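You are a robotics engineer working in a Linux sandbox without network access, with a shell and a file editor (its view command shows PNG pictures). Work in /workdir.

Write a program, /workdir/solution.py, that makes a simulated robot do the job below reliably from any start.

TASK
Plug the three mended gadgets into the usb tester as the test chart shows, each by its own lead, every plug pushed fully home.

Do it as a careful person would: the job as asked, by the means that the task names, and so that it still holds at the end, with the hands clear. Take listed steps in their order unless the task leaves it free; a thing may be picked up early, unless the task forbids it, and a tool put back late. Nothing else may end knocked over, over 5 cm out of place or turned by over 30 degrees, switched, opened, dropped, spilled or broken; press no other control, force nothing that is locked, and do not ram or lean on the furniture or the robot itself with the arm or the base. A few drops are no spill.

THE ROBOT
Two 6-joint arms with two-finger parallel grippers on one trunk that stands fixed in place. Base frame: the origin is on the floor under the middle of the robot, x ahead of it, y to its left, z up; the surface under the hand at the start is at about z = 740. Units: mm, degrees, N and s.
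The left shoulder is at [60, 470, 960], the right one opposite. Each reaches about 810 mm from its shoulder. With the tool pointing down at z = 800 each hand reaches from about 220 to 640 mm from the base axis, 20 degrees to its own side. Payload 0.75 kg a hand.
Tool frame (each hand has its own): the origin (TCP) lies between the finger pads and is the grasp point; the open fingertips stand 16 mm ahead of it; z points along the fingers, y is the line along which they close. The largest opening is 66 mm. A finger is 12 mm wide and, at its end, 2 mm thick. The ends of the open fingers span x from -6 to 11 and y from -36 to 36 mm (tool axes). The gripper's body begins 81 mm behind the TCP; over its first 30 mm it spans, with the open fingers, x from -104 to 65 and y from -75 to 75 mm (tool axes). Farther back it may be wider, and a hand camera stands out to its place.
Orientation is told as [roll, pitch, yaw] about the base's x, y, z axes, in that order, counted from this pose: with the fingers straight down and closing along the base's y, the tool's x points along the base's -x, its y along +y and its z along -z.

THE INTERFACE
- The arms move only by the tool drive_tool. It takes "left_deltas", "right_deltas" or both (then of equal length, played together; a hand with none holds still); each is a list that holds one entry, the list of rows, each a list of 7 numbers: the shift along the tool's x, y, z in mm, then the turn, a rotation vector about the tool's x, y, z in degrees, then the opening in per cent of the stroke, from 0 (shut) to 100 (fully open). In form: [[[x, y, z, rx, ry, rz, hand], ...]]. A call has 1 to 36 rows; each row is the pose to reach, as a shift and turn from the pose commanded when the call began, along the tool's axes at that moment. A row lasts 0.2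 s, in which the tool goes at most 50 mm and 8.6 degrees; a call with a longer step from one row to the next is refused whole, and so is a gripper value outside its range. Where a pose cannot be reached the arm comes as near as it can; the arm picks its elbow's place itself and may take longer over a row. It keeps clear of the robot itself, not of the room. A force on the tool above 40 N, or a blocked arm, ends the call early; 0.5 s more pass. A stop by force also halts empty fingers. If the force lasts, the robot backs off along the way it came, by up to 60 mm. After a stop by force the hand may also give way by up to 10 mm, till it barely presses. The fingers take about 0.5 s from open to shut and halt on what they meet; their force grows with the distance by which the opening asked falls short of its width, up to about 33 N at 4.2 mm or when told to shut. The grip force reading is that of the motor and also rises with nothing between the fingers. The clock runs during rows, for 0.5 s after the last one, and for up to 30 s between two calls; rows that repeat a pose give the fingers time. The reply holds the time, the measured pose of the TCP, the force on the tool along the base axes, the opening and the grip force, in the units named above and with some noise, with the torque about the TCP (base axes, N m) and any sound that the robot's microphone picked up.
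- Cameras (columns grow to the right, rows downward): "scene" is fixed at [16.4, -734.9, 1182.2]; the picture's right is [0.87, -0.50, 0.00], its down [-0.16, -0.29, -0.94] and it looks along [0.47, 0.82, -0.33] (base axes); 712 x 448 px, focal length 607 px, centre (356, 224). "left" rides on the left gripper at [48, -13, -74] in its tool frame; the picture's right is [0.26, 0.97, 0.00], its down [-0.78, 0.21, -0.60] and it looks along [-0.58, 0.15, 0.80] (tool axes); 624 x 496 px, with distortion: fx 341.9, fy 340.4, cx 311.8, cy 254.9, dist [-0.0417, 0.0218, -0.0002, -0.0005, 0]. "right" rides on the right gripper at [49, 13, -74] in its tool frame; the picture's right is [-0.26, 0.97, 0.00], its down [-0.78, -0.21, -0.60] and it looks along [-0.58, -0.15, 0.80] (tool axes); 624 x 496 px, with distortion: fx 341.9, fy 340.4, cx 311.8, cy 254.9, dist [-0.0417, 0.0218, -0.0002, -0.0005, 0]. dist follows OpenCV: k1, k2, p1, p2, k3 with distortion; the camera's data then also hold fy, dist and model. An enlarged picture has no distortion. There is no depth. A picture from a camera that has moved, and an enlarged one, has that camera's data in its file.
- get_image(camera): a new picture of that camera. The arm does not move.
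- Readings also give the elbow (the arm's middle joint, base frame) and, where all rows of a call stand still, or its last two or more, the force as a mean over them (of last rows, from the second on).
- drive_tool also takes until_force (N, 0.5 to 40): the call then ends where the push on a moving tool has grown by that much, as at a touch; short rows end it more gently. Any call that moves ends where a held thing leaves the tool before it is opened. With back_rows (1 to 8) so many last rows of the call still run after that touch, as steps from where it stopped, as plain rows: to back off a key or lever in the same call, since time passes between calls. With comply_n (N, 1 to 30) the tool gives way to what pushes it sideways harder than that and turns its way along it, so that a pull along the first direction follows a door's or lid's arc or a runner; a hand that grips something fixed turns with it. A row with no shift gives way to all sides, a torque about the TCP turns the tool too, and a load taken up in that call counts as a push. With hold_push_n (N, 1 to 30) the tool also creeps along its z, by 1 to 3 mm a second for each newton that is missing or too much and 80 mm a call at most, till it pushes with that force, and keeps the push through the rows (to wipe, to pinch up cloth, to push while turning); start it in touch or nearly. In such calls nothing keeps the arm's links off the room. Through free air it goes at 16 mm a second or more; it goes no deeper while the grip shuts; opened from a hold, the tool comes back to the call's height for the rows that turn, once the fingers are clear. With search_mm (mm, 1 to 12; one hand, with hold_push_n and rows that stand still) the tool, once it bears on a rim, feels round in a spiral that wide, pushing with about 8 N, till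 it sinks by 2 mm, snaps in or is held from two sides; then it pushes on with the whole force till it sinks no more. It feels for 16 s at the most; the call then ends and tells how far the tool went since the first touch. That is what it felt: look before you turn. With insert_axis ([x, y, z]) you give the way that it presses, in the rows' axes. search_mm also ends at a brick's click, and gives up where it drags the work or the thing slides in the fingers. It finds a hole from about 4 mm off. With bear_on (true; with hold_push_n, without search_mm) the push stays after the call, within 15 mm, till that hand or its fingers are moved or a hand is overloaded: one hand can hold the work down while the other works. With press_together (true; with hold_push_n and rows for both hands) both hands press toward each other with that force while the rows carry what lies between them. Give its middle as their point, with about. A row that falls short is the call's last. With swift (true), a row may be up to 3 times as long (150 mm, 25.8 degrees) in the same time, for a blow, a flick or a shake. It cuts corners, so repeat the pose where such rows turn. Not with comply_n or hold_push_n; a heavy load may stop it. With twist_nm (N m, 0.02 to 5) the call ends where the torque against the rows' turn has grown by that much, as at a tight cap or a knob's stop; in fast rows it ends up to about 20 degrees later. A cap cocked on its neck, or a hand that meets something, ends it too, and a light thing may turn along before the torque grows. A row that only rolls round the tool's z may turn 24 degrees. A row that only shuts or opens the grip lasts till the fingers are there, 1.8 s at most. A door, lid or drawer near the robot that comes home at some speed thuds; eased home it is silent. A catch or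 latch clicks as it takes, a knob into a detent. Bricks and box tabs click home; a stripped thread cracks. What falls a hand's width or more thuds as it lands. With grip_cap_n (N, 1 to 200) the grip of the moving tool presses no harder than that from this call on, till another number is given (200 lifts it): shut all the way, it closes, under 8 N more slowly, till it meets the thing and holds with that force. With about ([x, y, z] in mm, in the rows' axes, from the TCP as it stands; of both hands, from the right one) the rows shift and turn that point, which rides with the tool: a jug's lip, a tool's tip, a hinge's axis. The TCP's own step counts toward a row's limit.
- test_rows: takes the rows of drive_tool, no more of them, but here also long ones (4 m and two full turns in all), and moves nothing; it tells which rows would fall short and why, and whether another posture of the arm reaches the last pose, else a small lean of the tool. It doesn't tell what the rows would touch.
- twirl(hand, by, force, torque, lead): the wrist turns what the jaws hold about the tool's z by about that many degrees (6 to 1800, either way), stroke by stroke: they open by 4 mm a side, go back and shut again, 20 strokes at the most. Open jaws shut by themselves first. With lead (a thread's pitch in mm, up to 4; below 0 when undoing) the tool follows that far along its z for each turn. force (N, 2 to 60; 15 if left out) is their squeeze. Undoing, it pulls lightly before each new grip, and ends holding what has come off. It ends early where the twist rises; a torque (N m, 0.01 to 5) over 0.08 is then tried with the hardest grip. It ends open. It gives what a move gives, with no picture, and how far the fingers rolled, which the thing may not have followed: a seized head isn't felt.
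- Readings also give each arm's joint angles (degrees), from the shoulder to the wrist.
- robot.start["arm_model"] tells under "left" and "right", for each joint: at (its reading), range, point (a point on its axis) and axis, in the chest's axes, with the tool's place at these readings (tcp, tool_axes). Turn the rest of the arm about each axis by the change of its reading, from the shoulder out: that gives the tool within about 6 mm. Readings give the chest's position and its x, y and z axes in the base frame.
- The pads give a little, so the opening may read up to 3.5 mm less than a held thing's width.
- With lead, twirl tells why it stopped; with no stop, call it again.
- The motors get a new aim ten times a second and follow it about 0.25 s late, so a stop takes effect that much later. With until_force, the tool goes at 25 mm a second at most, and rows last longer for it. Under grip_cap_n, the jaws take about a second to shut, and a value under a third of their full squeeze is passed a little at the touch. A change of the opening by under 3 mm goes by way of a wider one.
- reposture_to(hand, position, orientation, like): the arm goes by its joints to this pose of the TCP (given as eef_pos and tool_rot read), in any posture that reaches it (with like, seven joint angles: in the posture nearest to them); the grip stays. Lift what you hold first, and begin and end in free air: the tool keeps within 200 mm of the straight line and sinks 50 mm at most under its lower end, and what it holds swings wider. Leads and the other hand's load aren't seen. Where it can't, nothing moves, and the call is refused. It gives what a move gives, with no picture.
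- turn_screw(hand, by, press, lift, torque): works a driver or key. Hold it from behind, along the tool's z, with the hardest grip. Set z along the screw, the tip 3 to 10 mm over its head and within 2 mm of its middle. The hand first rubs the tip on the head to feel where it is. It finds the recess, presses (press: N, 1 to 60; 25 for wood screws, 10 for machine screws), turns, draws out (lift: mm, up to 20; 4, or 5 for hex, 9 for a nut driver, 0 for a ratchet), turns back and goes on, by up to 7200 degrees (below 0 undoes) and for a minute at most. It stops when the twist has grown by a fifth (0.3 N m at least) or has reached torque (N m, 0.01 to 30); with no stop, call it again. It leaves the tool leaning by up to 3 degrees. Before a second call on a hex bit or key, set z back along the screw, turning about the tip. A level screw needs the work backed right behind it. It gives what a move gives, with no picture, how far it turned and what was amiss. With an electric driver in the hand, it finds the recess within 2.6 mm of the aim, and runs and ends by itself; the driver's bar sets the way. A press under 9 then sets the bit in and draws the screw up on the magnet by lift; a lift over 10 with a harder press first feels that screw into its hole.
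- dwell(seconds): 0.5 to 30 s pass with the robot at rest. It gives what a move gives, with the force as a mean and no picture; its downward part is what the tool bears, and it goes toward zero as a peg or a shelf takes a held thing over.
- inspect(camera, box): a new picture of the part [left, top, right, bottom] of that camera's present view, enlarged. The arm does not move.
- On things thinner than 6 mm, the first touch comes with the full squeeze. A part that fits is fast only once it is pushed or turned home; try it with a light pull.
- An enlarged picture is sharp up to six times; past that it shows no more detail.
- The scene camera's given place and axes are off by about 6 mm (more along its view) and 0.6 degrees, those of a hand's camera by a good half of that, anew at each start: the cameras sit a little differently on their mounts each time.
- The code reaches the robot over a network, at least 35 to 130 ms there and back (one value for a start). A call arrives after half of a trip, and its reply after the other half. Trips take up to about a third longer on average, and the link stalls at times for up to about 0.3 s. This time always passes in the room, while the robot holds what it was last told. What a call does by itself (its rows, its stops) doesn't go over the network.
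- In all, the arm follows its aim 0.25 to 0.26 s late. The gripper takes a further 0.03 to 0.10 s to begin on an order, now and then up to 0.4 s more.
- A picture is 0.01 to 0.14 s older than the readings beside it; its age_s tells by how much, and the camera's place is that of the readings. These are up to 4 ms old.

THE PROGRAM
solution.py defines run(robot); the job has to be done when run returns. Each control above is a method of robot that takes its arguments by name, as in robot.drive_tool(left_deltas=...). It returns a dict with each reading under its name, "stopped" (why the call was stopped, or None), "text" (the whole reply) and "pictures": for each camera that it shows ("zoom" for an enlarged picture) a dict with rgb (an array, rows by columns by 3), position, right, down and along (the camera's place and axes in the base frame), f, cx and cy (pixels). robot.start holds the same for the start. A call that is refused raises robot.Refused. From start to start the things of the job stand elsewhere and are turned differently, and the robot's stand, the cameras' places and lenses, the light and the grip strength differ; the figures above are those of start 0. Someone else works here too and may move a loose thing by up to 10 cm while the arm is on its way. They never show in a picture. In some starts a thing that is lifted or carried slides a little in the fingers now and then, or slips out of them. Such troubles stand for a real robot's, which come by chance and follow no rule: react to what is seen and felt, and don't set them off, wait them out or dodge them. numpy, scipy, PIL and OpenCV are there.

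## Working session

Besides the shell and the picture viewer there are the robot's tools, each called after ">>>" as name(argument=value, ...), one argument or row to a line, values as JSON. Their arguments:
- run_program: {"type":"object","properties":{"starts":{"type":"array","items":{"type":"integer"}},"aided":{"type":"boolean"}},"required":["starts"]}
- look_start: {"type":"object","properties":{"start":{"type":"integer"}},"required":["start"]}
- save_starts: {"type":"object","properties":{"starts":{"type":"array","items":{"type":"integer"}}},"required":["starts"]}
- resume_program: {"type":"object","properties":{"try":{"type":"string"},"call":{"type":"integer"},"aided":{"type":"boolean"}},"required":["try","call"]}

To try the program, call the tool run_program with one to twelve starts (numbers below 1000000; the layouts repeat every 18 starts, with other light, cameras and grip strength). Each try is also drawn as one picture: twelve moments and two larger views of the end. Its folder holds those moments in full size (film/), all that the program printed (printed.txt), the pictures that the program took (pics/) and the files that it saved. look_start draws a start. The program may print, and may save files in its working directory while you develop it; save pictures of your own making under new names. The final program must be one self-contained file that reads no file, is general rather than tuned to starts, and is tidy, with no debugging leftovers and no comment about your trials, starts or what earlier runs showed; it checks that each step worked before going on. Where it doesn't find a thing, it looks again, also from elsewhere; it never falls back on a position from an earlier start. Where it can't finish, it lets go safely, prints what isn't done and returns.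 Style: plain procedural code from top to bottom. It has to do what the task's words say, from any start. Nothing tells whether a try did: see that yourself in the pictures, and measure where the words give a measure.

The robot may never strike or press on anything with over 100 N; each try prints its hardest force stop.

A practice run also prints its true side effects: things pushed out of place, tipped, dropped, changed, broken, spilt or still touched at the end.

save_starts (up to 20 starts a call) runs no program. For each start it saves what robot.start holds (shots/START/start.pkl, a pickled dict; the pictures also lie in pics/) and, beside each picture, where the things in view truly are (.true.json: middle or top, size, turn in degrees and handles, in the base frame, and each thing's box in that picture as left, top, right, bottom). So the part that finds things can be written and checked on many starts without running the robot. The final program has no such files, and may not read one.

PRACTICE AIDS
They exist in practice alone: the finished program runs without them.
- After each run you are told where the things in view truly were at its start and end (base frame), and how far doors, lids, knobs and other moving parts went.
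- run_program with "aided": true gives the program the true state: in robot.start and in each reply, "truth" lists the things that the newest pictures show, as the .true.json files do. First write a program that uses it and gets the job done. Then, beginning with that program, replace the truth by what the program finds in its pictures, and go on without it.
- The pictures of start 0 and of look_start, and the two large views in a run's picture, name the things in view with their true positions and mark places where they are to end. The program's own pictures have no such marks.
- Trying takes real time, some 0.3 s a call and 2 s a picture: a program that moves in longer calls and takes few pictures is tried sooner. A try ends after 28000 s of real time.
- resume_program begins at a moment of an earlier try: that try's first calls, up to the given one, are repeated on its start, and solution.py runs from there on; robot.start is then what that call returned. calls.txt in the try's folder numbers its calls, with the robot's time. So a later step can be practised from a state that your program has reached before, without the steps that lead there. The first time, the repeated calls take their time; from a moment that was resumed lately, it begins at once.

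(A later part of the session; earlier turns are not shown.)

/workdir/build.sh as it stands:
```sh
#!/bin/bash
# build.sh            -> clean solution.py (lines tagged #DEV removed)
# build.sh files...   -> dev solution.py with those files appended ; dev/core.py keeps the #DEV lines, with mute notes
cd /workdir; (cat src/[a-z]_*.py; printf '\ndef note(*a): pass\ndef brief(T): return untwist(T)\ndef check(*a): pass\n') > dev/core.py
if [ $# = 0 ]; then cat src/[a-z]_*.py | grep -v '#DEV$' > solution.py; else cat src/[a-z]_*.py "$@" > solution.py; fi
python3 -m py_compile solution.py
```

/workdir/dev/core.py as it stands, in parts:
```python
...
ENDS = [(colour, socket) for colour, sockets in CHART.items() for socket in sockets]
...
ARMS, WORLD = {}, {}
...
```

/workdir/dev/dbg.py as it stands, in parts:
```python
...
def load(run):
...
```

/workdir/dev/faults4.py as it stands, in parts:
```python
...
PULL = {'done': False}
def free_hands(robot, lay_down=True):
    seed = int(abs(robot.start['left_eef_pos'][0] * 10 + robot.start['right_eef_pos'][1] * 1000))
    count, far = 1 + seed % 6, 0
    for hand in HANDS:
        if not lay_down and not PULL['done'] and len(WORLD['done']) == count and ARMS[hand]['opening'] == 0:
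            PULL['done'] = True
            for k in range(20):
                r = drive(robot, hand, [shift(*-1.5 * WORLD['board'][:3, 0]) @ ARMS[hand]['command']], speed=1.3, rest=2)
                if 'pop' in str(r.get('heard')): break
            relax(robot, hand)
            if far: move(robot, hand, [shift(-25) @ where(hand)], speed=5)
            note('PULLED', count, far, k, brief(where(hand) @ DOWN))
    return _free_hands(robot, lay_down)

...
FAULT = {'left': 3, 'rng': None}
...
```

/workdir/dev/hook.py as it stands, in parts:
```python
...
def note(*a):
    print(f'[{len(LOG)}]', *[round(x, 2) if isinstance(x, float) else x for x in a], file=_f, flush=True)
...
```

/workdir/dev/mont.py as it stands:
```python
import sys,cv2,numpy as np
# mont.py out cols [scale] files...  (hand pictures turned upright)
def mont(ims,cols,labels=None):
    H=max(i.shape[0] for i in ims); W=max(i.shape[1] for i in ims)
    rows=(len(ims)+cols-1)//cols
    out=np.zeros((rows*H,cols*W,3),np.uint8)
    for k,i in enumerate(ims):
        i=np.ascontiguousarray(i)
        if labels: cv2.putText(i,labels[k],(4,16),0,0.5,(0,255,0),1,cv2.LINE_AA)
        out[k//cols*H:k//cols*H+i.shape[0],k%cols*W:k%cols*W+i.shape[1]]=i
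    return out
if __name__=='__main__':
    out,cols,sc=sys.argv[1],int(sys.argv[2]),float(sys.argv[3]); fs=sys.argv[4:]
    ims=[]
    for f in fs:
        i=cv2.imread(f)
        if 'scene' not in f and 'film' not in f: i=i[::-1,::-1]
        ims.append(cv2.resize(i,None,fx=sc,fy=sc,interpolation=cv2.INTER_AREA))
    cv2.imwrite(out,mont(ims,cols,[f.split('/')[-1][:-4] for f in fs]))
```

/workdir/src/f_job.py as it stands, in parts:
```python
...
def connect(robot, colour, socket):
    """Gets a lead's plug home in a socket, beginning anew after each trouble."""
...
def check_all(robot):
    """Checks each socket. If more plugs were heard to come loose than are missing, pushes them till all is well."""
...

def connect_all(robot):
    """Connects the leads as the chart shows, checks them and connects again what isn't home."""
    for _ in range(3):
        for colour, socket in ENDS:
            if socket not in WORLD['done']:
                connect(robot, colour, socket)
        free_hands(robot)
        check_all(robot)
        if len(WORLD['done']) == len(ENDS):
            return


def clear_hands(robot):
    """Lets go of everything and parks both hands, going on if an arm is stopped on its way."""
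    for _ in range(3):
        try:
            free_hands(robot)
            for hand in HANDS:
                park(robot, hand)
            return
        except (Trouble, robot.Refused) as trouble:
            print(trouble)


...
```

```bash
cd /workdir && uptime; free -g | head -2; df -h . | tail -1; du -sh runs; ls runs/026_start141 runs/026_start139; for s in 139 141 142 143; do tail -2 runs/026_start$s/log.txt | cut -c1-150; done; echo; awk -F'[][]' '$2>=20 && $2<=75' runs/026_start141/log.txt | grep -v "look " | cut -c1-170
```

```text
 00:51:38 up  8:07,  0 users,  load average: 0.56, 0.72, 0.78
               total        used        free      shared  buff/cache   available
Mem:               3           0           3           0           0           3
/dev/vda        252G  4.9G   77G   7% /
3.3G	runs
runs/026_start139:
log.txt
pics
printed.txt
solution.py

runs/026_start141:
log.txt
pics
printed.txt
solution.py
[208]   look right 0.35 104 jump 0.5
[208]   poke [0.55 0.63 0.49 0.04 0.4  0.29] [ -9. -10.   3.]
[245]   more [63.71 10.58 33.49] 14.0 31
[246] DONE orange port C 448.1
[214]   more [ 60.91 226.02  33.4 ] 15.1 32
[215] DONE white night light 453.7
[223]   look right 0.36 106 jump 0.3
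[223]   poke [ 1.09  0.12 -0.37  0.25 -0.13  0.35] [-9. -9.  3.]

[22]   held 10.5 0.3 slip [ 1.   -0.23 -0.66  0.38 -0.41 -0.54]
[22]   reach 440.81 True [ 44.    35.77  94.36 -36.69  35.54  76.27] [ -4.33   0.35  13.3   -0.71 -29.76   0.7 ] [ 0.54  0.3   0.25 -2.07 -0.02 -0.97  9.2   2.49 -2.13 -0
[22]   standoff zapper mouth [-0.37 -0.12  0.01] 0.98 bias [-0.15 -0.85 -0.65  0.11 -0.02 -0.06] step 0
[24]   poke [ 1.79 -0.53  0.02  0.17 -0.11 -0.28] [-6. -5.  2.]
[24]   push [  56.42 -105.55   33.53] 0.0 False 8
[25] FAULT 1.3 [  28.2  -105.34   46.96   -0.45  -29.88    0.31]
[28] TROUBLE fake slip
[32]   in socket zapper 0.39 [-7.78  1.55 -2.3   0.2  -6.13 -3.42]
[34]   saw orange small 0.87 [ -86.2  -222.21    4.96   -0.      0.01  -90.01] truth [ -84. -221.    5.] -90 tilt 90 [752.0, 762.0]
[36]   saw orange small 0.88 [ -86.15 -221.98    4.95    0.17   -0.01  -89.89] truth [ -84. -221.    5.] -90 tilt 90 [752.0, 762.0]
[38]   saw black round 0.65 [ 36.89 -96.87   6.01  -0.03   0.02   5.48] truth [  34. -104.   26.] -6 tilt 110 [763.0, 792.0]
[40]   saw black round 0.74 [  35.9  -105.93    6.04    0.32   -0.03   -5.18] truth [  34. -104.   26.] -6 tilt 110 [763.0, 792.0]
[40] DIRECT black zapper right -30.0 441.66 438.3
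[43]   close 0.35 [  31.83 -108.48    5.96   -0.1     0.08   -9.54] truth [  34. -104.   26.] -6 tilt 110 [763.0, 792.0]
[43] TROUBLE the black round plug doesn't lie where it was seen
[45]   in socket zapper 0.43 [-11.35   1.49  -0.01  -0.02  -0.15  -4.76]
[47]   saw black round 0.66 [  35.86 -104.59    6.04    0.24   -0.01   -3.27] truth [  34. -104.   26.] -6 tilt 110 [763.0, 792.0]
[47] DIRECT black zapper right -30.0 439.82 438.3
[50]   close 0.35 [  30.41 -108.04    5.92   -0.15    0.07   -9.01] truth [  34. -104.   26.] -6 tilt 110 [763.0, 792.0]
[50] TROUBLE the black round plug doesn't lie where it was seen
[52]   in socket zapper 0.39 [-7.22  1.5  -2.23  0.17 -6.07 -3.52]
[54]   saw black round 0.64 [  35.72 -104.64    6.04    0.21   -0.01   -3.33] truth [  34. -104.   26.] -6 tilt 110 [763.0, 792.0]
[54] DIRECT black zapper right -30.0 439.79 438.3
[57]   close 0.35 [  30.41 -107.94    5.95   -0.11    0.06   -8.87] truth [  34. -104.   26.] -6 tilt 110 [763.0, 792.0]
[57] TROUBLE the black round plug doesn't lie where it was seen
[59]   in socket zapper 0.33 [-7.05  1.47 -2.23  0.23 -6.06 -4.23]
[61]   saw black round 0.66 [  35.76 -104.69    6.04    0.2    -0.     -3.27] truth [  34. -104.   26.] -6 tilt 110 [763.0, 792.0]
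[61] DIRECT black zapper right -30.0 439.68 438.3
[64]   close 0.33 [  32.54 -109.22    6.02    0.01   -0.07  -11.76] truth [  34. -104.   26.] -6 tilt 110 [763.0, 792.0]
[64] TROUBLE the black round plug doesn't lie where it was seen
[67]   saw black usb 0.85 [-35.88 207.01   5.48   0.02  -0.02  91.06] truth [-35. 206.   5.] 91 tilt 90 [752.0, 763.0]
[67]   saw orange small 0.59 [-84.56 201.76   4.99  -0.03   0.02  89.63] truth [ -84. -221.    5.] -90 tilt 90 [752.0, 762.0]
[67] DIRECT black port B left -30.0 547.55 558.66
[70]   close 0.85 [-35.84 207.41   5.26   0.21  -0.13  91.08] truth [-35. 206.   5.] 91 tilt 90 [752.0, 763.0]
[71]   down [-0.07 -2.25  0.44 -0.31  0.01 -0.13]
[72]   down [-0.67  0.32 -0.83  0.19  0.15 -0.09]
[75]   held 14.8 0.31 slip [-1.26  0.24 -0.3  -0.61 -0.55 -0.69]
```

```bash
cd /workdir && python3 - <<'EOF'
p='src/f_job.py'; s=open(p).read()
old=s[s.index('def connect_all(robot):'):s.index('def clear_hands(robot):')]
print(old)
new='''def connect_all(robot):
    """Connects the leads as the chart shows, checks them and connects again what isn't home."""
    for _ in range(4):
        try:
            for colour, socket in ENDS:
                if socket not in WORLD['done']:
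                    connect(robot, colour, socket)
            free_hands(robot)
            check_all(robot)
            if len(WORLD['done']) == len(ENDS):
                return
        except Trouble as trouble:
            print(trouble)


'''
open(p,'w').write(s.replace(old,new))
p='dev/faults4.py'; s=open(p).read()
s=s.replace("            PULL['done'] = True\n","            PULL['done'] = True; keep, FAULT['left'] = FAULT['left'], 0\n").replace("            note('PULLED'","            FAULT['left'] = keep\n            note('PULLED'").replace("len(WORLD['done']) == count and ARMS[hand]['opening'] == 0","len(WORLD['done']) >= count and ARMS[hand]['opening'] == 0 and ARMS[hand]['gap'] > 8")
open(p,'w').write(s)
EOF
./build.sh dev/hook.py dev/faults4.py; rm -rf runs/00[0-9]_*/pics runs/01[0-2]_*/pics
```

```text
def connect_all(robot):
    """Connects the leads as the chart shows, checks them and connects again what isn't home."""
    for _ in range(3):
        for colour, socket in ENDS:
            if socket not in WORLD['done']:
                connect(robot, colour, socket)
        free_hands(robot)
        check_all(robot)
        if len(WORLD['done']) == len(ENDS):
            return
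```

>>> run_program(
  starts=[138,139,140,141,142,143],
  aided=true,
)

```text
start 138: the program ran to its end; ended at 1805 s after 766 calls; force stops 0; side effects: none; picture: runs/027_start138/film.png
truly, at the start (base frame, mm): white lead middle [344.0, -26.0, 754.0]; white small plug middle [345.0, 169.0, 757.0], turned 0.0 degrees; white usb plug middle [343.0, -222.0, 757.0], turned 180.0 degrees; orange lead middle [393.0, -56.0, 754.0]; orange usb plug middle [395.0, 155.0, 757.0], turned 0.0 degrees; orange small plug middle [393.0, -266.0, 757.0], turned 180.0 degrees; black lead middle [443.0, -36.0, 754.0]; black usb plug middle [445.0, 160.0, 757.0], turned 0.0 degrees; black round plug middle [443.0, -233.0, 758.0], turned 180.0 degrees; wooden night light middle [570.0, 181.0, 806.0], turned -90.0 degrees; usb tester middle [574.0, 15.0, 787.0], turned -90.0 degrees; brown work board middle [479.0, -47.0, 752.0], turned -90.0 degrees; pocket bug zapper middle [574.0, -152.0, 804.0], turned -90.0 degrees; green football shirt middle [552.0, 367.0, 776.0]; white wash tub middle [550.0, 365.0, 775.0], turned -90.0 degrees; blue battery pack middle [573.0, -273.0, 778.0], turned -90.0 degrees
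truly, at the end (base frame, mm): white lead middle [421.0, 131.0, 769.0]; white small plug middle [522.0, 181.0, 786.0], turned -90.0 degrees; white usb plug middle [523.0, 68.0, 786.0], turned -91.0 degrees; orange lead middle [426.0, -152.0, 768.0]; orange usb plug middle [522.0, -36.0, 786.0], turned -91.0 degrees; orange small plug middle [520.0, -272.0, 786.0], turned -90.0 degrees; black lead middle [424.0, -53.0, 761.0]; black usb plug middle [508.0, 23.0, 763.0], turned -106.0 degrees; black round plug middle [522.0, -153.0, 786.0], turned -90.0 degrees; folded blue shirt middle [441.0, -475.0, 771.0], turned -89.0 degrees; folded blue shirt middle [440.0, -483.0, 750.0], turned -91.0 degrees; green football shirt middle [552.0, 367.0, 776.0]; white wash tub middle [550.0, 365.0, 775.0], turned -90.0 degrees; blue battery pack middle [576.0, -273.0, 778.0], turned -90.0 degrees; wooden night light middle [573.0, 181.0, 806.0], turned -90.0 degrees; pocket bug zapper middle [576.0, -152.0, 804.0], turned -89.0 degrees
black lead to zapper: fake slip
black lead to port B: fake slip
orange lead to port C: fake slip
black lead to port B: the black usb plug isn't to be seen
black lead to port B: the black usb plug isn't to be seen
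black lead to port B: the black usb plug isn't to be seen
black lead to port B: the black usb plug isn't to be seen
black lead to port B: the left hand doesn't hold the plug
black lead to port B: the black usb plug isn't to be seen
black lead to port B: the black usb plug isn't to be seen
black lead to port B: the black usb plug isn't to be seen
black lead to port B: the black usb plug isn't to be seen
black lead to port B: the left hand doesn't hold the plug
black lead to port B: the left hand doesn't hold the plug
black lead to port B: the black usb plug isn't to be seen
black lead to port B: the black usb plug isn't to be seen
black lead to port B: the black usb plug isn't to be seen
black lead to port B: the black usb plug isn't to be seen
Not done: black lead to port B

start 139: the program ran to its end; ended at 789 s after 350 calls; force stops 0; side effects: none; picture: runs/027_start139/film.png
truly, at the start (base frame, mm): white lead middle [296.0, -26.0, 754.0]; white small plug middle [295.0, 169.0, 757.0], turned 0.0 degrees; white usb plug middle [297.0, -222.0, 757.0], turned -180.0 degrees; orange lead middle [346.0, -56.0, 754.0]; orange usb plug middle [345.0, 156.0, 757.0], turned 0.0 degrees; orange small plug middle [348.0, -266.0, 757.0], turned -180.0 degrees; black lead middle [396.0, -35.0, 754.0]; black usb plug middle [395.0, 161.0, 757.0], turned 0.0 degrees; black round plug middle [397.0, -232.0, 758.0], turned -180.0 degrees; blue battery pack middle [528.0, -271.0, 778.0], turned -90.0 degrees; usb tester middle [526.0, 17.0, 787.0], turned -90.0 degrees; pocket bug zapper middle [527.0, -150.0, 804.0], turned -90.0 degrees; wooden night light middle [520.0, 183.0, 806.0], turned -90.0 degrees; brown work board middle [431.0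, -45.0, 752.0], turned -90.0 degrees; folded blue shirt middle [391.0, -475.0, 771.0], turned -89.0 degrees; folded blue shirt middle [390.0, -483.0, 750.0], turned -91.0 degrees
truly, at the end (base frame, mm): white lead middle [371.0, 130.0, 769.0]; white small plug middle [472.0, 182.0, 786.0], turned -90.0 degrees; white usb plug middle [474.0, 68.0, 786.0], turned -89.0 degrees; orange lead middle [379.0, -151.0, 767.0]; orange usb plug middle [475.0, -36.0, 786.0], turned -89.0 degrees; orange small plug middle [474.0, -271.0, 786.0], turned -90.0 degrees; black lead middle [382.0, -58.0, 768.0]; black usb plug middle [474.0, 16.0, 786.0], turned -90.0 degrees; black round plug middle [475.0, -150.0, 786.0], turned -90.0 degrees; folded blue shirt middle [391.0, -475.0, 771.0], turned -89.0 degrees; folded blue shirt middle [390.0, -483.0, 750.0], turned -91.0 degrees; white wash tub middle [500.0, 365.0, 775.0], turned -90.0 degrees; blue battery pack middle [530.0, -271.0, 778.0], turned -90.0 degrees; wooden night light middle [523.0, 182.0, 806.0], turned -90.0 degrees; pocket bug zapper middle [530.0, -150.0, 804.0], turned -90.0 degrees; red football shirt middle [668.0, -468.0, 776.0]
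orange lead to battery: fake slip
orange lead to battery: fake slip
orange lead to battery: fake slip
All six plugs are home.

start 140: the program ran to its end; ended at 836 s after 397 calls; force stops 0; side effects: none; picture: runs/027_start140/film.png
truly, at the start (base frame, mm): white lead middle [369.0, 62.0, 754.0]; white small plug middle [366.0, 257.0, 757.0], turned 1.0 degrees; white usb plug middle [371.0, -135.0, 757.0], turned -179.0 degrees; orange lead middle [419.0, 32.0, 754.0]; orange usb plug middle [416.0, 244.0, 757.0], turned 1.0 degrees; orange small plug middle [422.0, -178.0, 757.0], turned -179.0 degrees; black lead middle [468.0, 53.0, 754.0]; black usb plug middle [466.0, 249.0, 757.0], turned 1.0 degrees; black round plug middle [472.0, -144.0, 758.0], turned -179.0 degrees; pocket bug zapper middle [601.0, -60.0, 804.0], turned -89.0 degrees; brown work board middle [504.0, 43.0, 752.0], turned -89.0 degrees; blue battery pack middle [602.0, -181.0, 778.0], turned -89.0 degrees; folded blue shirt middle [441.0, -375.0, 771.0], turned -89.0 degrees; usb tester middle [598.0, 107.0, 787.0], turned -89.0 degrees; folded blue shirt middle [440.0, -383.0, 750.0], turned -91.0 degrees; wooden night light middle [591.0, 272.0, 806.0], turned -89.0 degrees
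truly, at the end (base frame, mm): white lead middle [442.0, 219.0, 769.0]; white small plug middle [543.0, 271.0, 786.0], turned -90.0 degrees; white usb plug middle [545.0, 156.0, 786.0], turned -89.0 degrees; orange lead middle [452.0, -63.0, 767.0]; orange usb plug middle [547.0, 52.0, 786.0], turned -89.0 degrees; orange small plug middle [548.0, -182.0, 786.0], turned -90.0 degrees; black lead middle [452.0, 31.0, 765.0]; black usb plug middle [546.0, 104.0, 785.0], turned -89.0 degrees; black round plug middle [542.0, -62.0, 783.0], turned -91.0 degrees; folded blue shirt middle [441.0, -375.0, 771.0], turned -89.0 degrees; folded blue shirt middle [440.0, -383.0, 750.0], turned -91.0 degrees; green football shirt middle [552.0, 467.0, 776.0]; white wash tub middle [550.0, 465.0, 775.0], turned -90.0 degrees; wooden night light middle [594.0, 272.0, 806.0], turned -89.0 degrees; blue battery pack middle [604.0, -181.0, 778.0], turned -90.0 degrees; usb tester middle [600.0, 106.0, 787.0], turned -89.0 degrees
black lead to zapper: fake slip
black lead to zapper: fake slip
black lead to port B: fake slip
black lead to port B: the black usb plug isn't to be seen
black lead to port B: the black usb plug isn't to be seen
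black lead to port B: the black usb plug isn't to be seen
black lead to port B: the black usb plug isn't to be seen
All six plugs are home.

start 141: the program ran to its end; ended at 901 s after 437 calls; force stops 0; side effects: none; picture: runs/027_start141/film.png
truly, at the start (base frame, mm): white lead middle [309.0, -25.0, 754.0]; white small plug middle [315.0, 170.0, 757.0], turned -2.0 degrees; white usb plug middle [303.0, -221.0, 757.0], turned 178.0 degrees; orange lead middle [357.0, -57.0, 754.0]; orange usb plug middle [364.0, 155.0, 757.0], turned -2.0 degrees; orange small plug middle [351.0, -267.0, 757.0], turned 178.0 degrees; black lead middle [407.0, -38.0, 754.0]; black usb plug middle [414.0, 158.0, 757.0], turned -2.0 degrees; black round plug middle [402.0, -235.0, 758.0], turned 178.0 degrees; blue battery pack middle [531.0, -278.0, 778.0], turned -92.0 degrees; folded blue shirt middle [391.0, -475.0, 771.0], turned -89.0 degrees; pocket bug zapper middle [535.0, -157.0, 804.0], turned -92.0 degrees; folded blue shirt middle [390.0, -483.0, 750.0], turned -91.0 degrees; red football shirt middle [668.0, -468.0, 776.0]; yellow wash tub middle [670.0, -465.0, 775.0], turned -90.0 degrees; brown work board middle [443.0, -49.0, 752.0], turned -92.0 degrees
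truly, at the end (base frame, mm): white lead middle [380.0, 126.0, 761.0]; white small plug middle [476.0, 189.0, 757.0], turned -91.0 degrees; white usb plug middle [490.0, 63.0, 785.0], turned -92.0 degrees; orange lead middle [388.0, -152.0, 766.0]; orange usb plug middle [487.0, -41.0, 786.0], turned -92.0 degrees; orange small plug middle [478.0, -276.0, 784.0], turned -92.0 degrees; black lead middle [390.0, -69.0, 768.0]; black usb plug middle [489.0, 11.0, 786.0], turned -92.0 degrees; black round plug middle [484.0, -155.0, 786.0], turned -92.0 degrees; folded blue shirt middle [391.0, -475.0, 771.0], turned -89.0 degrees; folded blue shirt middle [390.0, -483.0, 750.0], turned -91.0 degrees; green football shirt middle [502.0, 367.0, 776.0]; white wash tub middle [500.0, 365.0, 775.0], turned -90.0 degrees; blue battery pack middle [534.0, -278.0, 778.0], turned -92.0 degrees; pocket bug zapper middle [538.0, -157.0, 804.0], turned -92.0 degrees; wooden night light middle [538.0, 176.0, 812.0], turned -93.0 degrees
black lead to zapper: fake slip
black lead to zapper: the black round plug doesn't lie where it was seen
black lead to port B: fake slip
black lead to port B: fake slip
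All six plugs are home.

start 142: the program ran to its end; ended at 846 s after 334 calls; force stops 0; side effects: none; picture: runs/027_start142/film.png
truly, at the start (base frame, mm): white lead middle [288.0, -133.0, 754.0]; white small plug middle [289.0, 62.0, 757.0], turned 0.0 degrees; white usb plug middle [288.0, -329.0, 757.0], turned 180.0 degrees; orange lead middle [338.0, -163.0, 754.0]; orange usb plug middle [339.0, 48.0, 757.0], turned 0.0 degrees; orange small plug middle [338.0, -373.0, 757.0], turned 180.0 degrees; black lead middle [388.0, -143.0, 754.0]; black usb plug middle [389.0, 53.0, 757.0], turned 0.0 degrees; black round plug middle [388.0, -340.0, 758.0], turned 180.0 degrees; wooden night light middle [514.0, 74.0, 806.0], turned -90.0 degrees; usb tester middle [519.0, -92.0, 787.0], turned -90.0 degrees; brown work board middle [423.0, -153.0, 752.0], turned -90.0 degrees; pocket bug zapper middle [518.0, -259.0, 804.0], turned -90.0 degrees; blue battery pack middle [518.0, -380.0, 778.0], turned -90.0 degrees; green football shirt middle [502.0, 267.0, 776.0]; white wash tub middle [500.0, 265.0, 775.0], turned -90.0 degrees
truly, at the end (base frame, mm): white lead middle [365.0, 25.0, 769.0]; white small plug middle [466.0, 75.0, 786.0], turned -90.0 degrees; white usb plug middle [467.0, -37.0, 786.0], turned -90.0 degrees; orange lead middle [371.0, -257.0, 767.0]; orange usb plug middle [467.0, -142.0, 786.0], turned -90.0 degrees; orange small plug middle [465.0, -378.0, 786.0], turned -90.0 degrees; black lead middle [373.0, -169.0, 768.0]; black usb plug middle [467.0, -90.0, 786.0], turned -90.0 degrees; black round plug middle [467.0, -257.0, 786.0], turned -90.0 degrees; blue battery pack middle [521.0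, -379.0, 778.0], turned -90.0 degrees; folded blue shirt middle [391.0, -575.0, 771.0], turned -89.0 degrees; pocket bug zapper middle [521.0, -258.0, 804.0], turned -90.0 degrees; green football shirt middle [502.0, 267.0, 776.0]; folded blue shirt middle [390.0, -583.0, 750.0], turned -91.0 degrees; white wash tub middle [500.0, 265.0, 775.0], turned -90.0 degrees; brown work board middle [426.0, -152.0, 752.0], turned -90.0 degrees
black lead to zapper: fake slip
orange lead to battery: fake slip
orange lead to battery: fake slip
All six plugs are home.

start 143: the program ran to its end; ended at 727 s after 298 calls; force stops 0; side effects: none; picture: runs/027_start143/film.png
truly, at the start (base frame, mm): white lead middle [307.0, -26.0, 754.0]; white small plug middle [304.0, 169.0, 757.0], turned 1.0 degrees; white usb plug middle [310.0, -223.0, 757.0], turned -179.0 degrees; orange lead middle [357.0, -56.0, 754.0]; orange usb plug middle [355.0, 156.0, 757.0], turned 1.0 degrees; orange small plug middle [360.0, -266.0, 757.0], turned -179.0 degrees; black lead middle [406.0, -35.0, 754.0]; black usb plug middle [405.0, 162.0, 757.0], turned 1.0 degrees; black round plug middle [410.0, -232.0, 758.0], turned -179.0 degrees; brown work board middle [442.0, -44.0, 752.0], turned -89.0 degrees; pocket bug zapper middle [539.0, -148.0, 804.0], turned -89.0 degrees; usb tester middle [536.0, 19.0, 787.0], turned -89.0 degrees; wooden night light middle [529.0, 185.0, 806.0], turned -89.0 degrees; blue battery pack middle [540.0, -269.0, 778.0], turned -89.0 degrees; folded blue shirt middle [391.0, -475.0, 771.0], turned -89.0 degrees
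truly, at the end (base frame, mm): white lead middle [381.0, 131.0, 769.0]; white small plug middle [481.0, 183.0, 786.0], turned -89.0 degrees; white usb plug middle [484.0, 69.0, 786.0], turned -89.0 degrees; orange lead middle [391.0, -148.0, 768.0]; orange usb plug middle [486.0, -34.0, 786.0], turned -89.0 degrees; orange small plug middle [487.0, -269.0, 786.0], turned -89.0 degrees; black lead middle [389.0, -67.0, 767.0]; black usb plug middle [484.0, 17.0, 786.0], turned -89.0 degrees; black round plug middle [487.0, -148.0, 786.0], turned -89.0 degrees; folded blue shirt middle [391.0, -475.0, 771.0], turned -89.0 degrees; folded blue shirt middle [390.0, -483.0, 750.0], turned -91.0 degrees; green football shirt middle [502.0, 367.0, 776.0]; white wash tub middle [500.0, 365.0, 775.0], turned -90.0 degrees; blue battery pack middle [543.0, -269.0, 778.0], turned -89.0 degrees; wooden night light middle [532.0, 184.0, 806.0], turned -89.0 degrees; pocket bug zapper middle [541.0, -148.0, 804.0], turned -89.0 degrees
black lead to port B: fake slip
orange lead to port C: fake slip
All six plugs are home.
```

```bash
cd /workdir && cp dev/clean_2.py solution.py; for d in runs/027_*; do echo == $d; grep -E "PULLED|FAULT|RECHECK|TROUBLE|TEXT|MISS|RELAY" $d/log.txt | sed 's/\[[0-9]*\] RECHECK//; s/ False / /; s/truth \[.*\] \(-\?[0-9]*\) tilt \([0-9]*\).*/(\1,t\2);/; s/  */ /g; s/\(FAULT [0-9.]*\) .*/\1/; s/\(PULLED [0-9 ]*\) .*/\1/' | grep -v "fake slip" | cut -c1-70 | tr '\n' ' '; echo; done
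```

```text
== runs/027_start138
[33] FAULT 1.3 [67] FAULT 1.3 [98] TEXT None pop [99] PULLED 2 0 12 [162] FAULT 1.3  night light 0.1 (0,t90);  port A -0.3 (-1,t90);  port B False (-16,t99);  port C -0.2 (-1,t90);  zapper False (0,t91);  battery 0.7 (0,t91); [347] TROUBLE the black usb plug isn't to be seen [381] TROUBLE the black usb plug isn't to be seen [411] TROUBLE the black usb plug isn't to be seen [445] TROUBLE the black usb plug isn't to be seen [455] TROUBLE the left hand doesn't hold the plug  night light 0.0 (0,t90);  port A -0.4 (-1,t90);  port C -0.3 (-1,t90);  zapper 0.4 (0,t91);  battery -0.1 (0,t91); [502] TROUBLE the black usb plug isn't to be seen [532] TROUBLE the black usb plug isn't to be seen [566] TROUBLE the black usb plug isn't to be seen [596] TROUBLE the black usb plug isn't to be seen [606] TROUBLE the left hand doesn't hold the plug  night light 0.1 (0,t90);  port A -0.3 (-1,t90);  port C -0.2 (-1,t90);  zapper 0.3 (0,t91);  battery -0.2 (0,t91); [628] TROUBLE the left hand doesn't hold the plug [659] TROUBLE the black usb plug isn't to be seen [689] TROUBLE the black usb plug isn't to be seen [719] TROUBLE the black usb plug isn't to be seen [753] TROUBLE the black usb plug isn't to be seen  night light -0.1 (0,t90);  port A -0.5 (-1,t90);  port C -0.3 (-1,t90);  zapper 0.1 (0,t91);  battery -0.1 (0,t91); 
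== runs/027_start139
[81] FAULT 3 [99] FAULT 20 [119] FAULT 3 [281] TEXT None pop [282] PULLED 6 0 13  night light 0.2 (0,t90);  port A False (8,t90);  port B 0.2 (1,t91);  port C 1.5 (2,t91);  zapper False (0,t91);  battery -0.1 (0,t91);  night light 0.0 (0,t90);  port A 0.5 (1,t90);  port B 0.2 (0,t91);  port C 1.0 (1,t91);  zapper False (0,t91);  battery -0.0 (0,t91); 
== runs/027_start140
[18] FAULT 20 [37] FAULT 20 [91] PULLED 1 0 19 [116] FAULT 1.3 [144] TROUBLE the black usb plug isn't to be seen [170] TROUBLE the black usb plug isn't to be seen [194] TROUBLE the black usb plug isn't to be seen [218] TROUBLE the black usb plug isn't to be seen  night light -0.5 (-1,t91);  port A 0.1 (0,t90);  port C 0.2 (0,t90);  zapper False (-2,t99);  battery -0.0 (-1,t91);  night light -0.5 (-1,t91);  port A -0.1 (0,t90);  port B -0.3 (0,t91);  port C 0.3 (0,t90);  zapper False (-2,t99);  battery 0.1 (-1,t91); 
== runs/027_start141
[25] FAULT 1.3 [40] RELAY black zapper right [-13.56 0. 13.25 0. -30. 0. ] [ -40. -10 [43] TROUBLE the black round plug doesn't lie where it was seen [111] FAULT 3 [150] FAULT 1.3 [159] MISS left [ 0.58 -3.1 15.63 -1.38 -0.79 -0.05] [302] TEXT None pop [303] PULLED 5 0 15  night light False (2,t90);  port A 0.1 (0,t91);  port B -0.1 (0,t91);  port C 0.3 (1,t91);  zapper False (0,t91);  battery -0.1 (0,t91);  night light True (2,t90);  port A True 0.1 (0,t91);  port A 0.4 (0,t93);  port B True -0.1 (0,t91);  port B 0.1 (0,t91);  port C True 0.3 (1,t91);  port C -0.2 (0,t92);  zapper True (0,t91);  battery True -0.2 (0,t91);  battery -0.8 (0,t96); 
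== runs/027_start142
[19] FAULT 20 [98] FAULT 20 [124] FAULT 1.3 [264] TEXT None pop [265] PULLED 6 0 14  night light -0.0 (0,t90);  port A False (9,t90);  port B 0.7 (0,t91);  port C 1.0 (1,t90);  zapper False (0,t90);  battery 0.1 (0,t91);  night light -0.1 (0,t91);  port A 1.0 (0,t91);  port B -0.2 (0,t91);  port C 0.8 (0,t90);  zapper False (0,t90);  battery -0.0 (0,t91); 
== runs/027_start143
[67] FAULT 1.3 [109] TEXT None pop [110] PULLED 3 0 9 [126] FAULT 20  night light 0.3 (0,t91);  port A 0.1 (0,t91);  port B -0.1 (0,t91);  port C 0.3 (0,t91);  zapper -0.0 (0,t91);  battery False (-27,t90);  night light 0.2 (0,t91);  port A 0.1 (0,t90);  port B -0.9 (0,t91);  port C 0.3 (0,t91);  zapper 0.0 (0,t91);  battery -0.1 (0,t90); 
```

```bash
cd /workdir && cat > dev/pic.py <<'EOF'
import sys,pickle,glob
# pic.py RUN n... -> picture files of these log entries (the last picture at or before each)
run=sys.argv[1]; L=pickle.load(open(f'runs/{run}/log.pkl','rb'))['log']
fs=sorted(f for f in glob.glob(f'runs/{run}/pics/*.png') if '/000_' not in f)
idx=[n for n,e in enumerate(L) if e[0] in('get_image','inspect')]
for n in map(int,sys.argv[2:]): print(fs[max(k for k,i in enumerate(idx) if i<n)])
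EOF
awk -F'[][]' '$2>=312 && $2<=347 || $2>=445 && $2<=455' runs/027_start138/log.txt | grep -v "look " | cut -c1-150 | head -24; echo;  awk -F'[][]' '$2>=116 && $2<=144' runs/027_start140/log.txt | grep -v "look " | cut -c1-150 | head; echo; awk -F'[][]' '$2>=303 && $2<=352' runs/027_start141/log.txt | grep -E "night|PULL" | cut -c1-150
```

```text
[312]   in socket port C 0.88 [-0.72  1.01  0.2   0.21 -0.59 -0.17]
[312] RECHECK port C False -0.2 truth [41. 10. 34.] -1 tilt 90 [780.0, 791.0]
[314]   in socket zapper 0.45 [-0.92 -0.79 -0.05  0.   -0.22  0.42]
[315] RECHECK zapper False False truth [  41. -107.   34.] 0 tilt 91 [779.0, 792.0]
[317]   in socket battery 0.84 [ 1.83  0.08 -1.3   0.14 -5.43  0.71]
[317] RECHECK battery False 0.7 truth [  39. -226.   34.] 0 tilt 91 [780.0, 791.0]
[320]   in socket port B 0.4 [-0.67  2.44 -1.52 -0.05 -6.07 -8.21]
[330]   saw black usb 0.67 [ 28.27  65.79   5.51  -0.07  -0.11 -19.83] truth [27. 69. 11.] -16 tilt 99 [754.0, 772.0]
[347] TROUBLE the black usb plug isn't to be seen
[445] TROUBLE the black usb plug isn't to be seen
[448]   in socket port B 0.46 [-1.39  1.86 -0.01 -0.09  0.09 -6.7 ]
[450]   down [-1.26 -0.49 -3.74  0.61  0.42 -0.3 ]
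[451]   down [-0.43 -1.64  3.08 -0.29 -0.23 -0.14]
[452]   down [-1.03  0.22 -2.45  0.31  0.14 -0.12]
[453]   down [ 1.19  1.8  -1.34 -0.06 -0.05  0.18]
[454]   down [ 1.    1.23 -2.28  0.4   0.36  0.3 ]
[455]   push [62.45 61.23 33.46] 0.0 False 13
[455] TROUBLE the left hand doesn't hold the plug

[116] FAULT 1.3 [ 29.69  61.81  48.35   0.4  -25.3   -0.68]
[119] TROUBLE fake slip
[123]   in socket port B 0.45 [ -1.76   3.5    0.02  -0.06  -0.18 -11.68]
[125]   saw orange small 0.62 [-84.48 201.92   4.98  -0.02   0.01  89.88] truth [ -86. -220.    5.] -90 tilt 90 [752.0, 762.0]
[127]   saw orange usb 0.84 [-86.24 201.73   5.49   0.07  -0.02  90.28] truth [-83. 202.   5.] 90 tilt 90 [752.0, 763.0]
[131]   saw orange usb 0.85 [-86.3  202.23   5.46  -0.01   0.07  90.25] truth [-83. 202.   5.] 90 tilt 90 [752.0, 763.0]
[131]   saw white small 0.9 [-136.46  217.17    5.01    0.1     0.     90.  ] truth [-134.  216.    5.] 90 tilt 90 [752.0, 762.0]
[133]   saw orange usb 0.79 [-86.15 202.77   5.51  -0.02   0.06  89.89] truth [-83. 202.   5.] 90 tilt 90 [752.0, 763.0]
[135]   saw orange usb 0.69 [-86.12 202.36   5.55  -0.     0.1   89.87] truth [-83. 202.   5.] 90 tilt 90 [752.0, 763.0]
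[137]   saw orange usb 0.87 [-86.2  201.86   5.49  -0.02  -0.13  90.22] truth [-83. 202.   5.] 90 tilt 90 [752.0, 763.0]

[303] PULLED 5 0 15 [ 15.72 228.02  42.98  -0.32 -30.85  -0.02]
[342]   in socket night light 0.0 False
[343] RECHECK night light False False truth [ 23. 239.   5.] 2 tilt 90 [752.0, 762.0]
```

```bash
cd /workdir && python3 dev/mont.py v/lost.png 3 0.85 $(python3 dev/pic.py 027_start138 320 322 330 334) $(python3 dev/pic.py 027_start140 123 125 127) $(python3 dev/pic.py 027_start141 342 343)
```

```text
(no output)
```

View /workdir/v/lost.png

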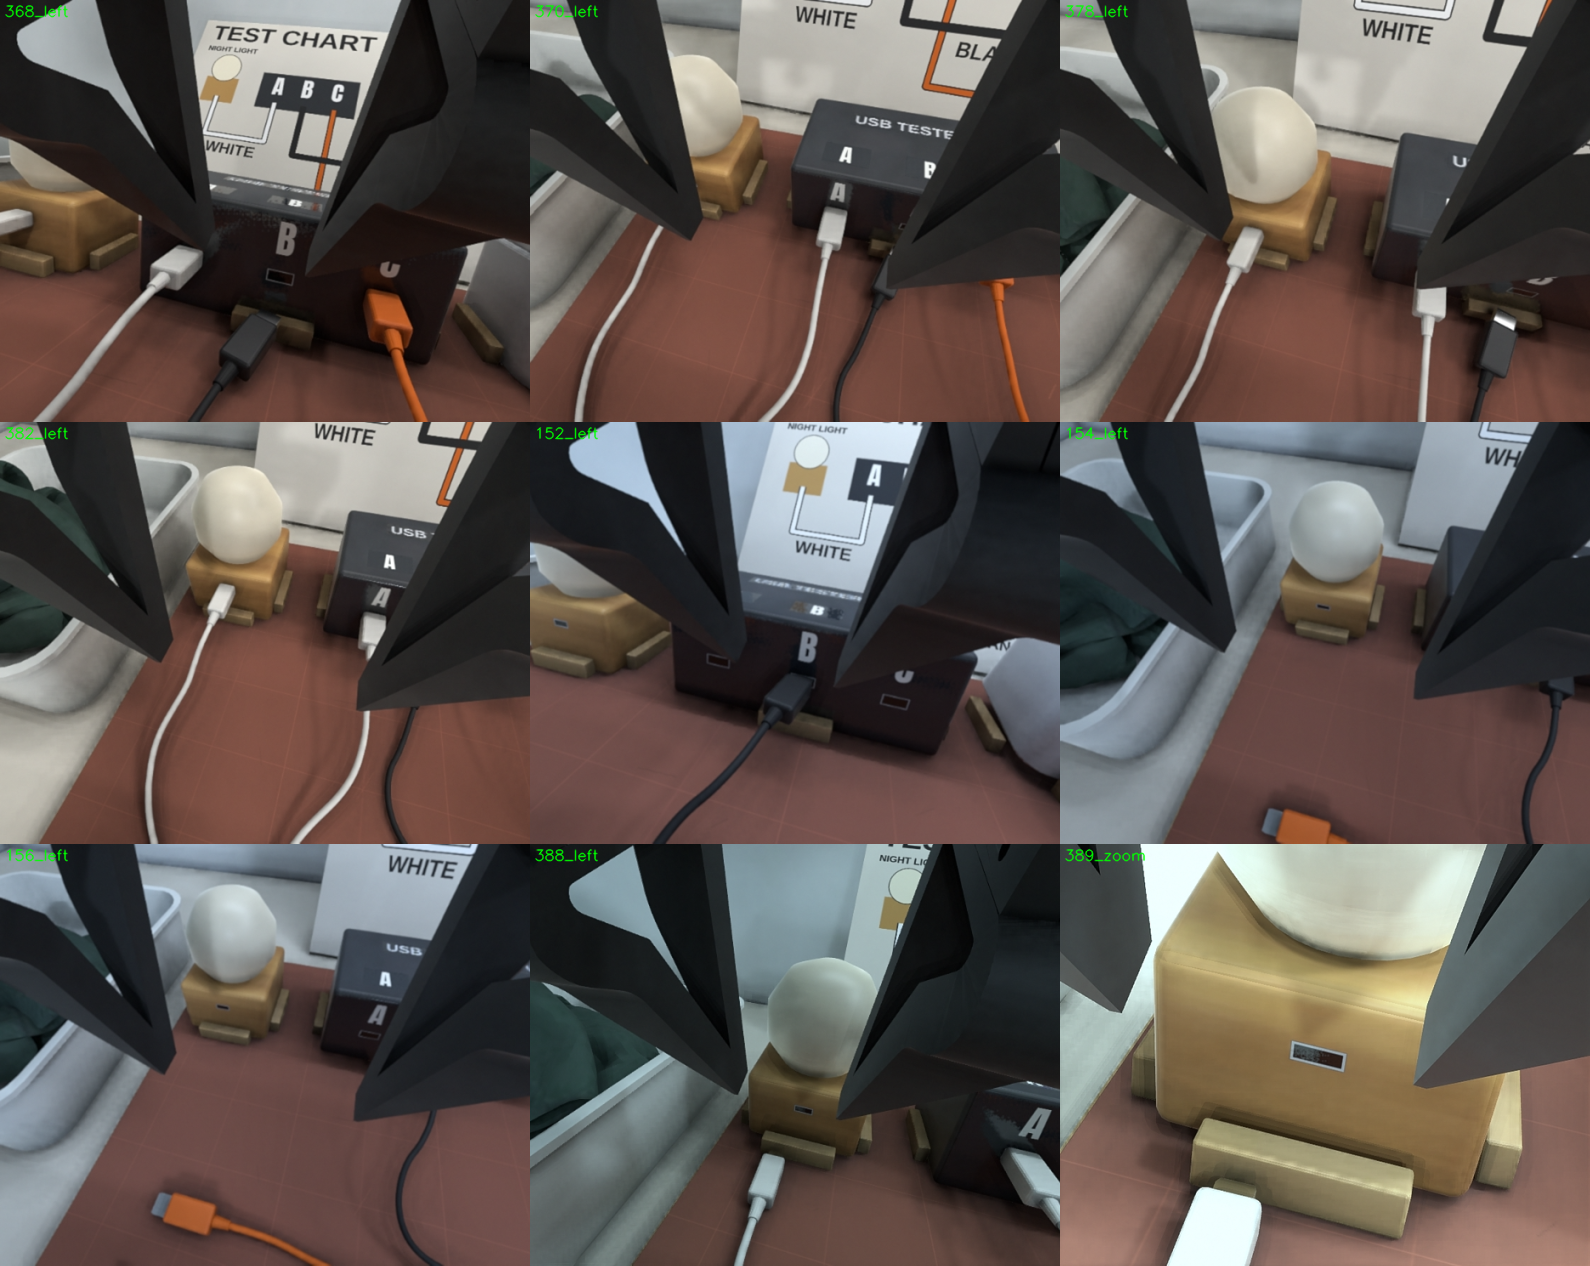

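```bash
cd /workdir && cat dev/v5.py | head -40; grep -n "def plug_in_socket" -A 14 src/d_look.py; grep -n "def socket_in_view" -A 10 src/d_look.py; grep -n "def look_down" -A 62 src/f_job.py | cut -c1-180; ls -d runs/0*/pics | wc -l; ls -d runs/01[3-7]*/pics | head -30 | tr '\n' ' '
```

```text
from dbg import *
def view_at(log,n):
    name,kw,r,s=log[n-1]; hand=kw['camera']; restore(log[n][3])
    v=view_of(r['pictures'][hand]); v['free']=finger_mask(v,ARMS[hand]['mount'],ARMS[hand]['gap'],6); v['board']=inv(where(hand)@ARMS[hand]['mount'])
    return v,hand
if __name__=='__main__':
  ims=[]
  for a in sys.argv[2:]:
    run,n=a.split(':'); st,log=load(run); v,hand=view_at(log,int(n)); c=sys.argv[1]
    im=show(v,[]); cm=cv2.cvtColor((colour_map(v,c)*255).astype(np.uint8),cv2.COLOR_GRAY2BGR)
    for s,k,P in plugs_in_view(v,c,['usb','round' if c=='black' else 'small']):
        print(a,k,round(s,2),P[:2,3],round(heading(P)))
        for u in visible_outlines(v,plug_model(k,0),v['board']@P,3)[1]: cv2.circle(cm,tuple(np.rint(u).astype(int)),0,(0,255,0) if s>.62 else (0,0,255))
    ims+=[im[::-1,::-1],cm[::-1,::-1]]
  cv2.imwrite('v/a.png',mont(ims,2))
239:def plug_in_socket(view, colour, socket):
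240-    """The pose of a plug of this colour that sticks in the socket, however deep; or None."""
241-    kind, colours = SOCKETS[socket][2], view['materials'][..., COLOURS[colour]] * view['free']
242-    poses = np.array([seat(socket) @ shift(HALF_BODY, y) @ turn(0, pitch, yaw) @ shift(x - HALF_BODY)
243-                      for x in range(2 - PLUGS[kind][2], 3) for y in (-1, 0, 1) for pitch in (0, -6)
244-                      for yaw in range(-8, 9, 4)])
245-    score, P = best_plug(view, colour, colours, kind, poses)
246-    note('  in socket', socket, float(score), P is not None and untwist(inv(seat(socket)) @ P))  #DEV
247-    return P if score > 0.45 else None
230:def socket_in_view(close, socket):
231-    """The pose of an empty socket's mouth (board frame), or None. Its device has some play between the cleats."""
232-    mouth, hole = seat(socket) @ shift(HALF_BODY), {'edges': hole_edges(SOCKETS[socket][2])}
233-    found = max((fit(close, hole, close['board'] @ mouth, [1.2, 1.2, 0.2, 0.1, 0.1, 0.1], reaches=(reach, 12, 4),
234-                     spacing=3) for reach in (20, 40)), key=lambda f: f['count'])
235-    close['hole'] = found  #DEV
236-    return shift(*(inv(close['board']) @ found['pose'])[:3, 3]) if found['share'] > 0.6 else None
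237-
238-
239-def plug_in_socket(view, colour, socket):
240-    """The pose of a plug of this colour that sticks in the socket, however deep; or None."""
28:def look_down(robot, x, y, height=130):
29-    """Looks at a place on the board with the nearer hand and notes the loose plugs in the view."""
30-    goal = shift(x, y, height) @ DOWN
31-    hand = min(HANDS, key=lambda h: wrist_distance(h, goal))
32-    while wrist_distance(hand, goal) > 560:
33-        toward = apply(inv(WORLD['board']), ARMS[hand]['points'][1]) - goal[:3, 3]
34-        goal = shift(*10 * unit(toward[:2])) @ goal
35-    go_to(robot, hand, [goal], opening=66, rest=1)
36-    view = look(robot, hand)
37-    if ARMS[hand]['mount share'] < 0.8:
38-        calibrate_mount(hand, view)
39-        note('  mount', hand, view['fingers']['share'], ARMS[hand]['mount'][:3, 3] - ARMS[hand]['given mount'][:3, 3])  #DEV
40-    view['plugs'] = {}
41-    for colour, sockets in CHART.items():
42-        seated = [seat(s)[:3, 3] for s in sockets if s in WORLD['done']]
43-        kinds = [SOCKETS[s][2] for s in sockets if s not in WORLD['done']]
44-        for score, kind, P in plugs_in_view(view, colour, kinds) if kinds else []:
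45-            note('  saw', colour, kind, float(score), brief(P), check(robot, colour, kind))  #DEV
46-            if (colour, kind) not in view['plugs'] and not any(hides(view, point, P[:3, 3]) for point in seated):
47-                view['plugs'][colour, kind] = (score, P)
48-                if score > 0.62:
49-                    WORLD['plugs'][colour, kind] = P
50-    return view
51-
52-
53-def survey(robot):
54-    """Finds the board, with the hands' cameras if the scene camera doesn't show it, and the plugs on it."""
55-    if not find_board(robot.start['pictures']['scene']) \
56-            and not any(find_board(take_picture(robot, camera)) for camera in ('scene', *HANDS)):
57-        for hand in HANDS:
58-            drive(robot, hand, [parking(hand)], rest=2)
59-        if not any(find_board(take_picture(robot, camera)) for camera in ('scene', *HANDS)):
60-            raise Trouble("the work board isn't to be seen")
61-    for hand in HANDS:
62-        locate_hand(hand, hand_view(hand, take_picture(robot, hand)))
63-    for y in (150, -150):
64-        try:
65-            look_down(robot, -90, y, 150)
66-        except Trouble as trouble:
67-            print(trouble)
68-
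69-
70-def find_plug(robot, colour, kind):
71-    """Looks for a loose plug, first where it was last seen, then all over the board. Gives the view and its pose."""
72-    spots = [(x, y) for x in (-50, -125, 15) for y in (170, -170, 0)]
73-    if (colour, kind) in WORLD['plugs']:
74-        last = WORLD['plugs'][colour, kind][:2, 3]
75-        spots = [last] + sorted(spots, key=lambda spot: norm(spot - last))
76-    best = (0, None, None)
77-    for count, spot in enumerate(spots):
78-        view = look_down(robot, *spot)
79-        place = view['plugs'][colour, kind][1][:2, 3] if (colour, kind) in view['plugs'] else spot
80-        if norm(np.subtract(place, spot)) > 40:
81-            view = look_down(robot, *place)
82-        if (colour, kind) in view['plugs']:
83-            best = max(best, (*view['plugs'][colour, kind], view), key=lambda option: option[0])
84-        if best[0] > 0.62 - 0.03 * count:
85-            WORLD['plugs'][colour, kind] = best[1]
86-            return best[2], best[1]
87-    raise Trouble(f"the {colour} {kind} plug isn't to be seen")
88-
89-
90-def check_hold(hand, kind):
75
runs/013_start37/pics runs/013_start38/pics runs/013_start39/pics runs/013_start40/pics runs/013_start41/pics runs/013_start42/pics runs/014_start43/pics runs/014_start44/pics runs/014_start45/pics runs/014_start46/pics runs/015_start100/pics runs/015_start101/pics runs/015_start102/pics runs/015_start103/pics runs/015_start104/pics runs/015_start105/pics runs/015_start106/pics runs/015_start107/pics runs/015_start108/pics runs/015_start109/pics runs/015_start110/pics runs/015_start111/pics runs/016_start105/pics runs/016_start108/pics runs/016_start110/pics runs/017_start22/pics runs/017_start23/pics runs/017_start24/pics runs/017_start25/pics runs/017_start26/pics 
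```

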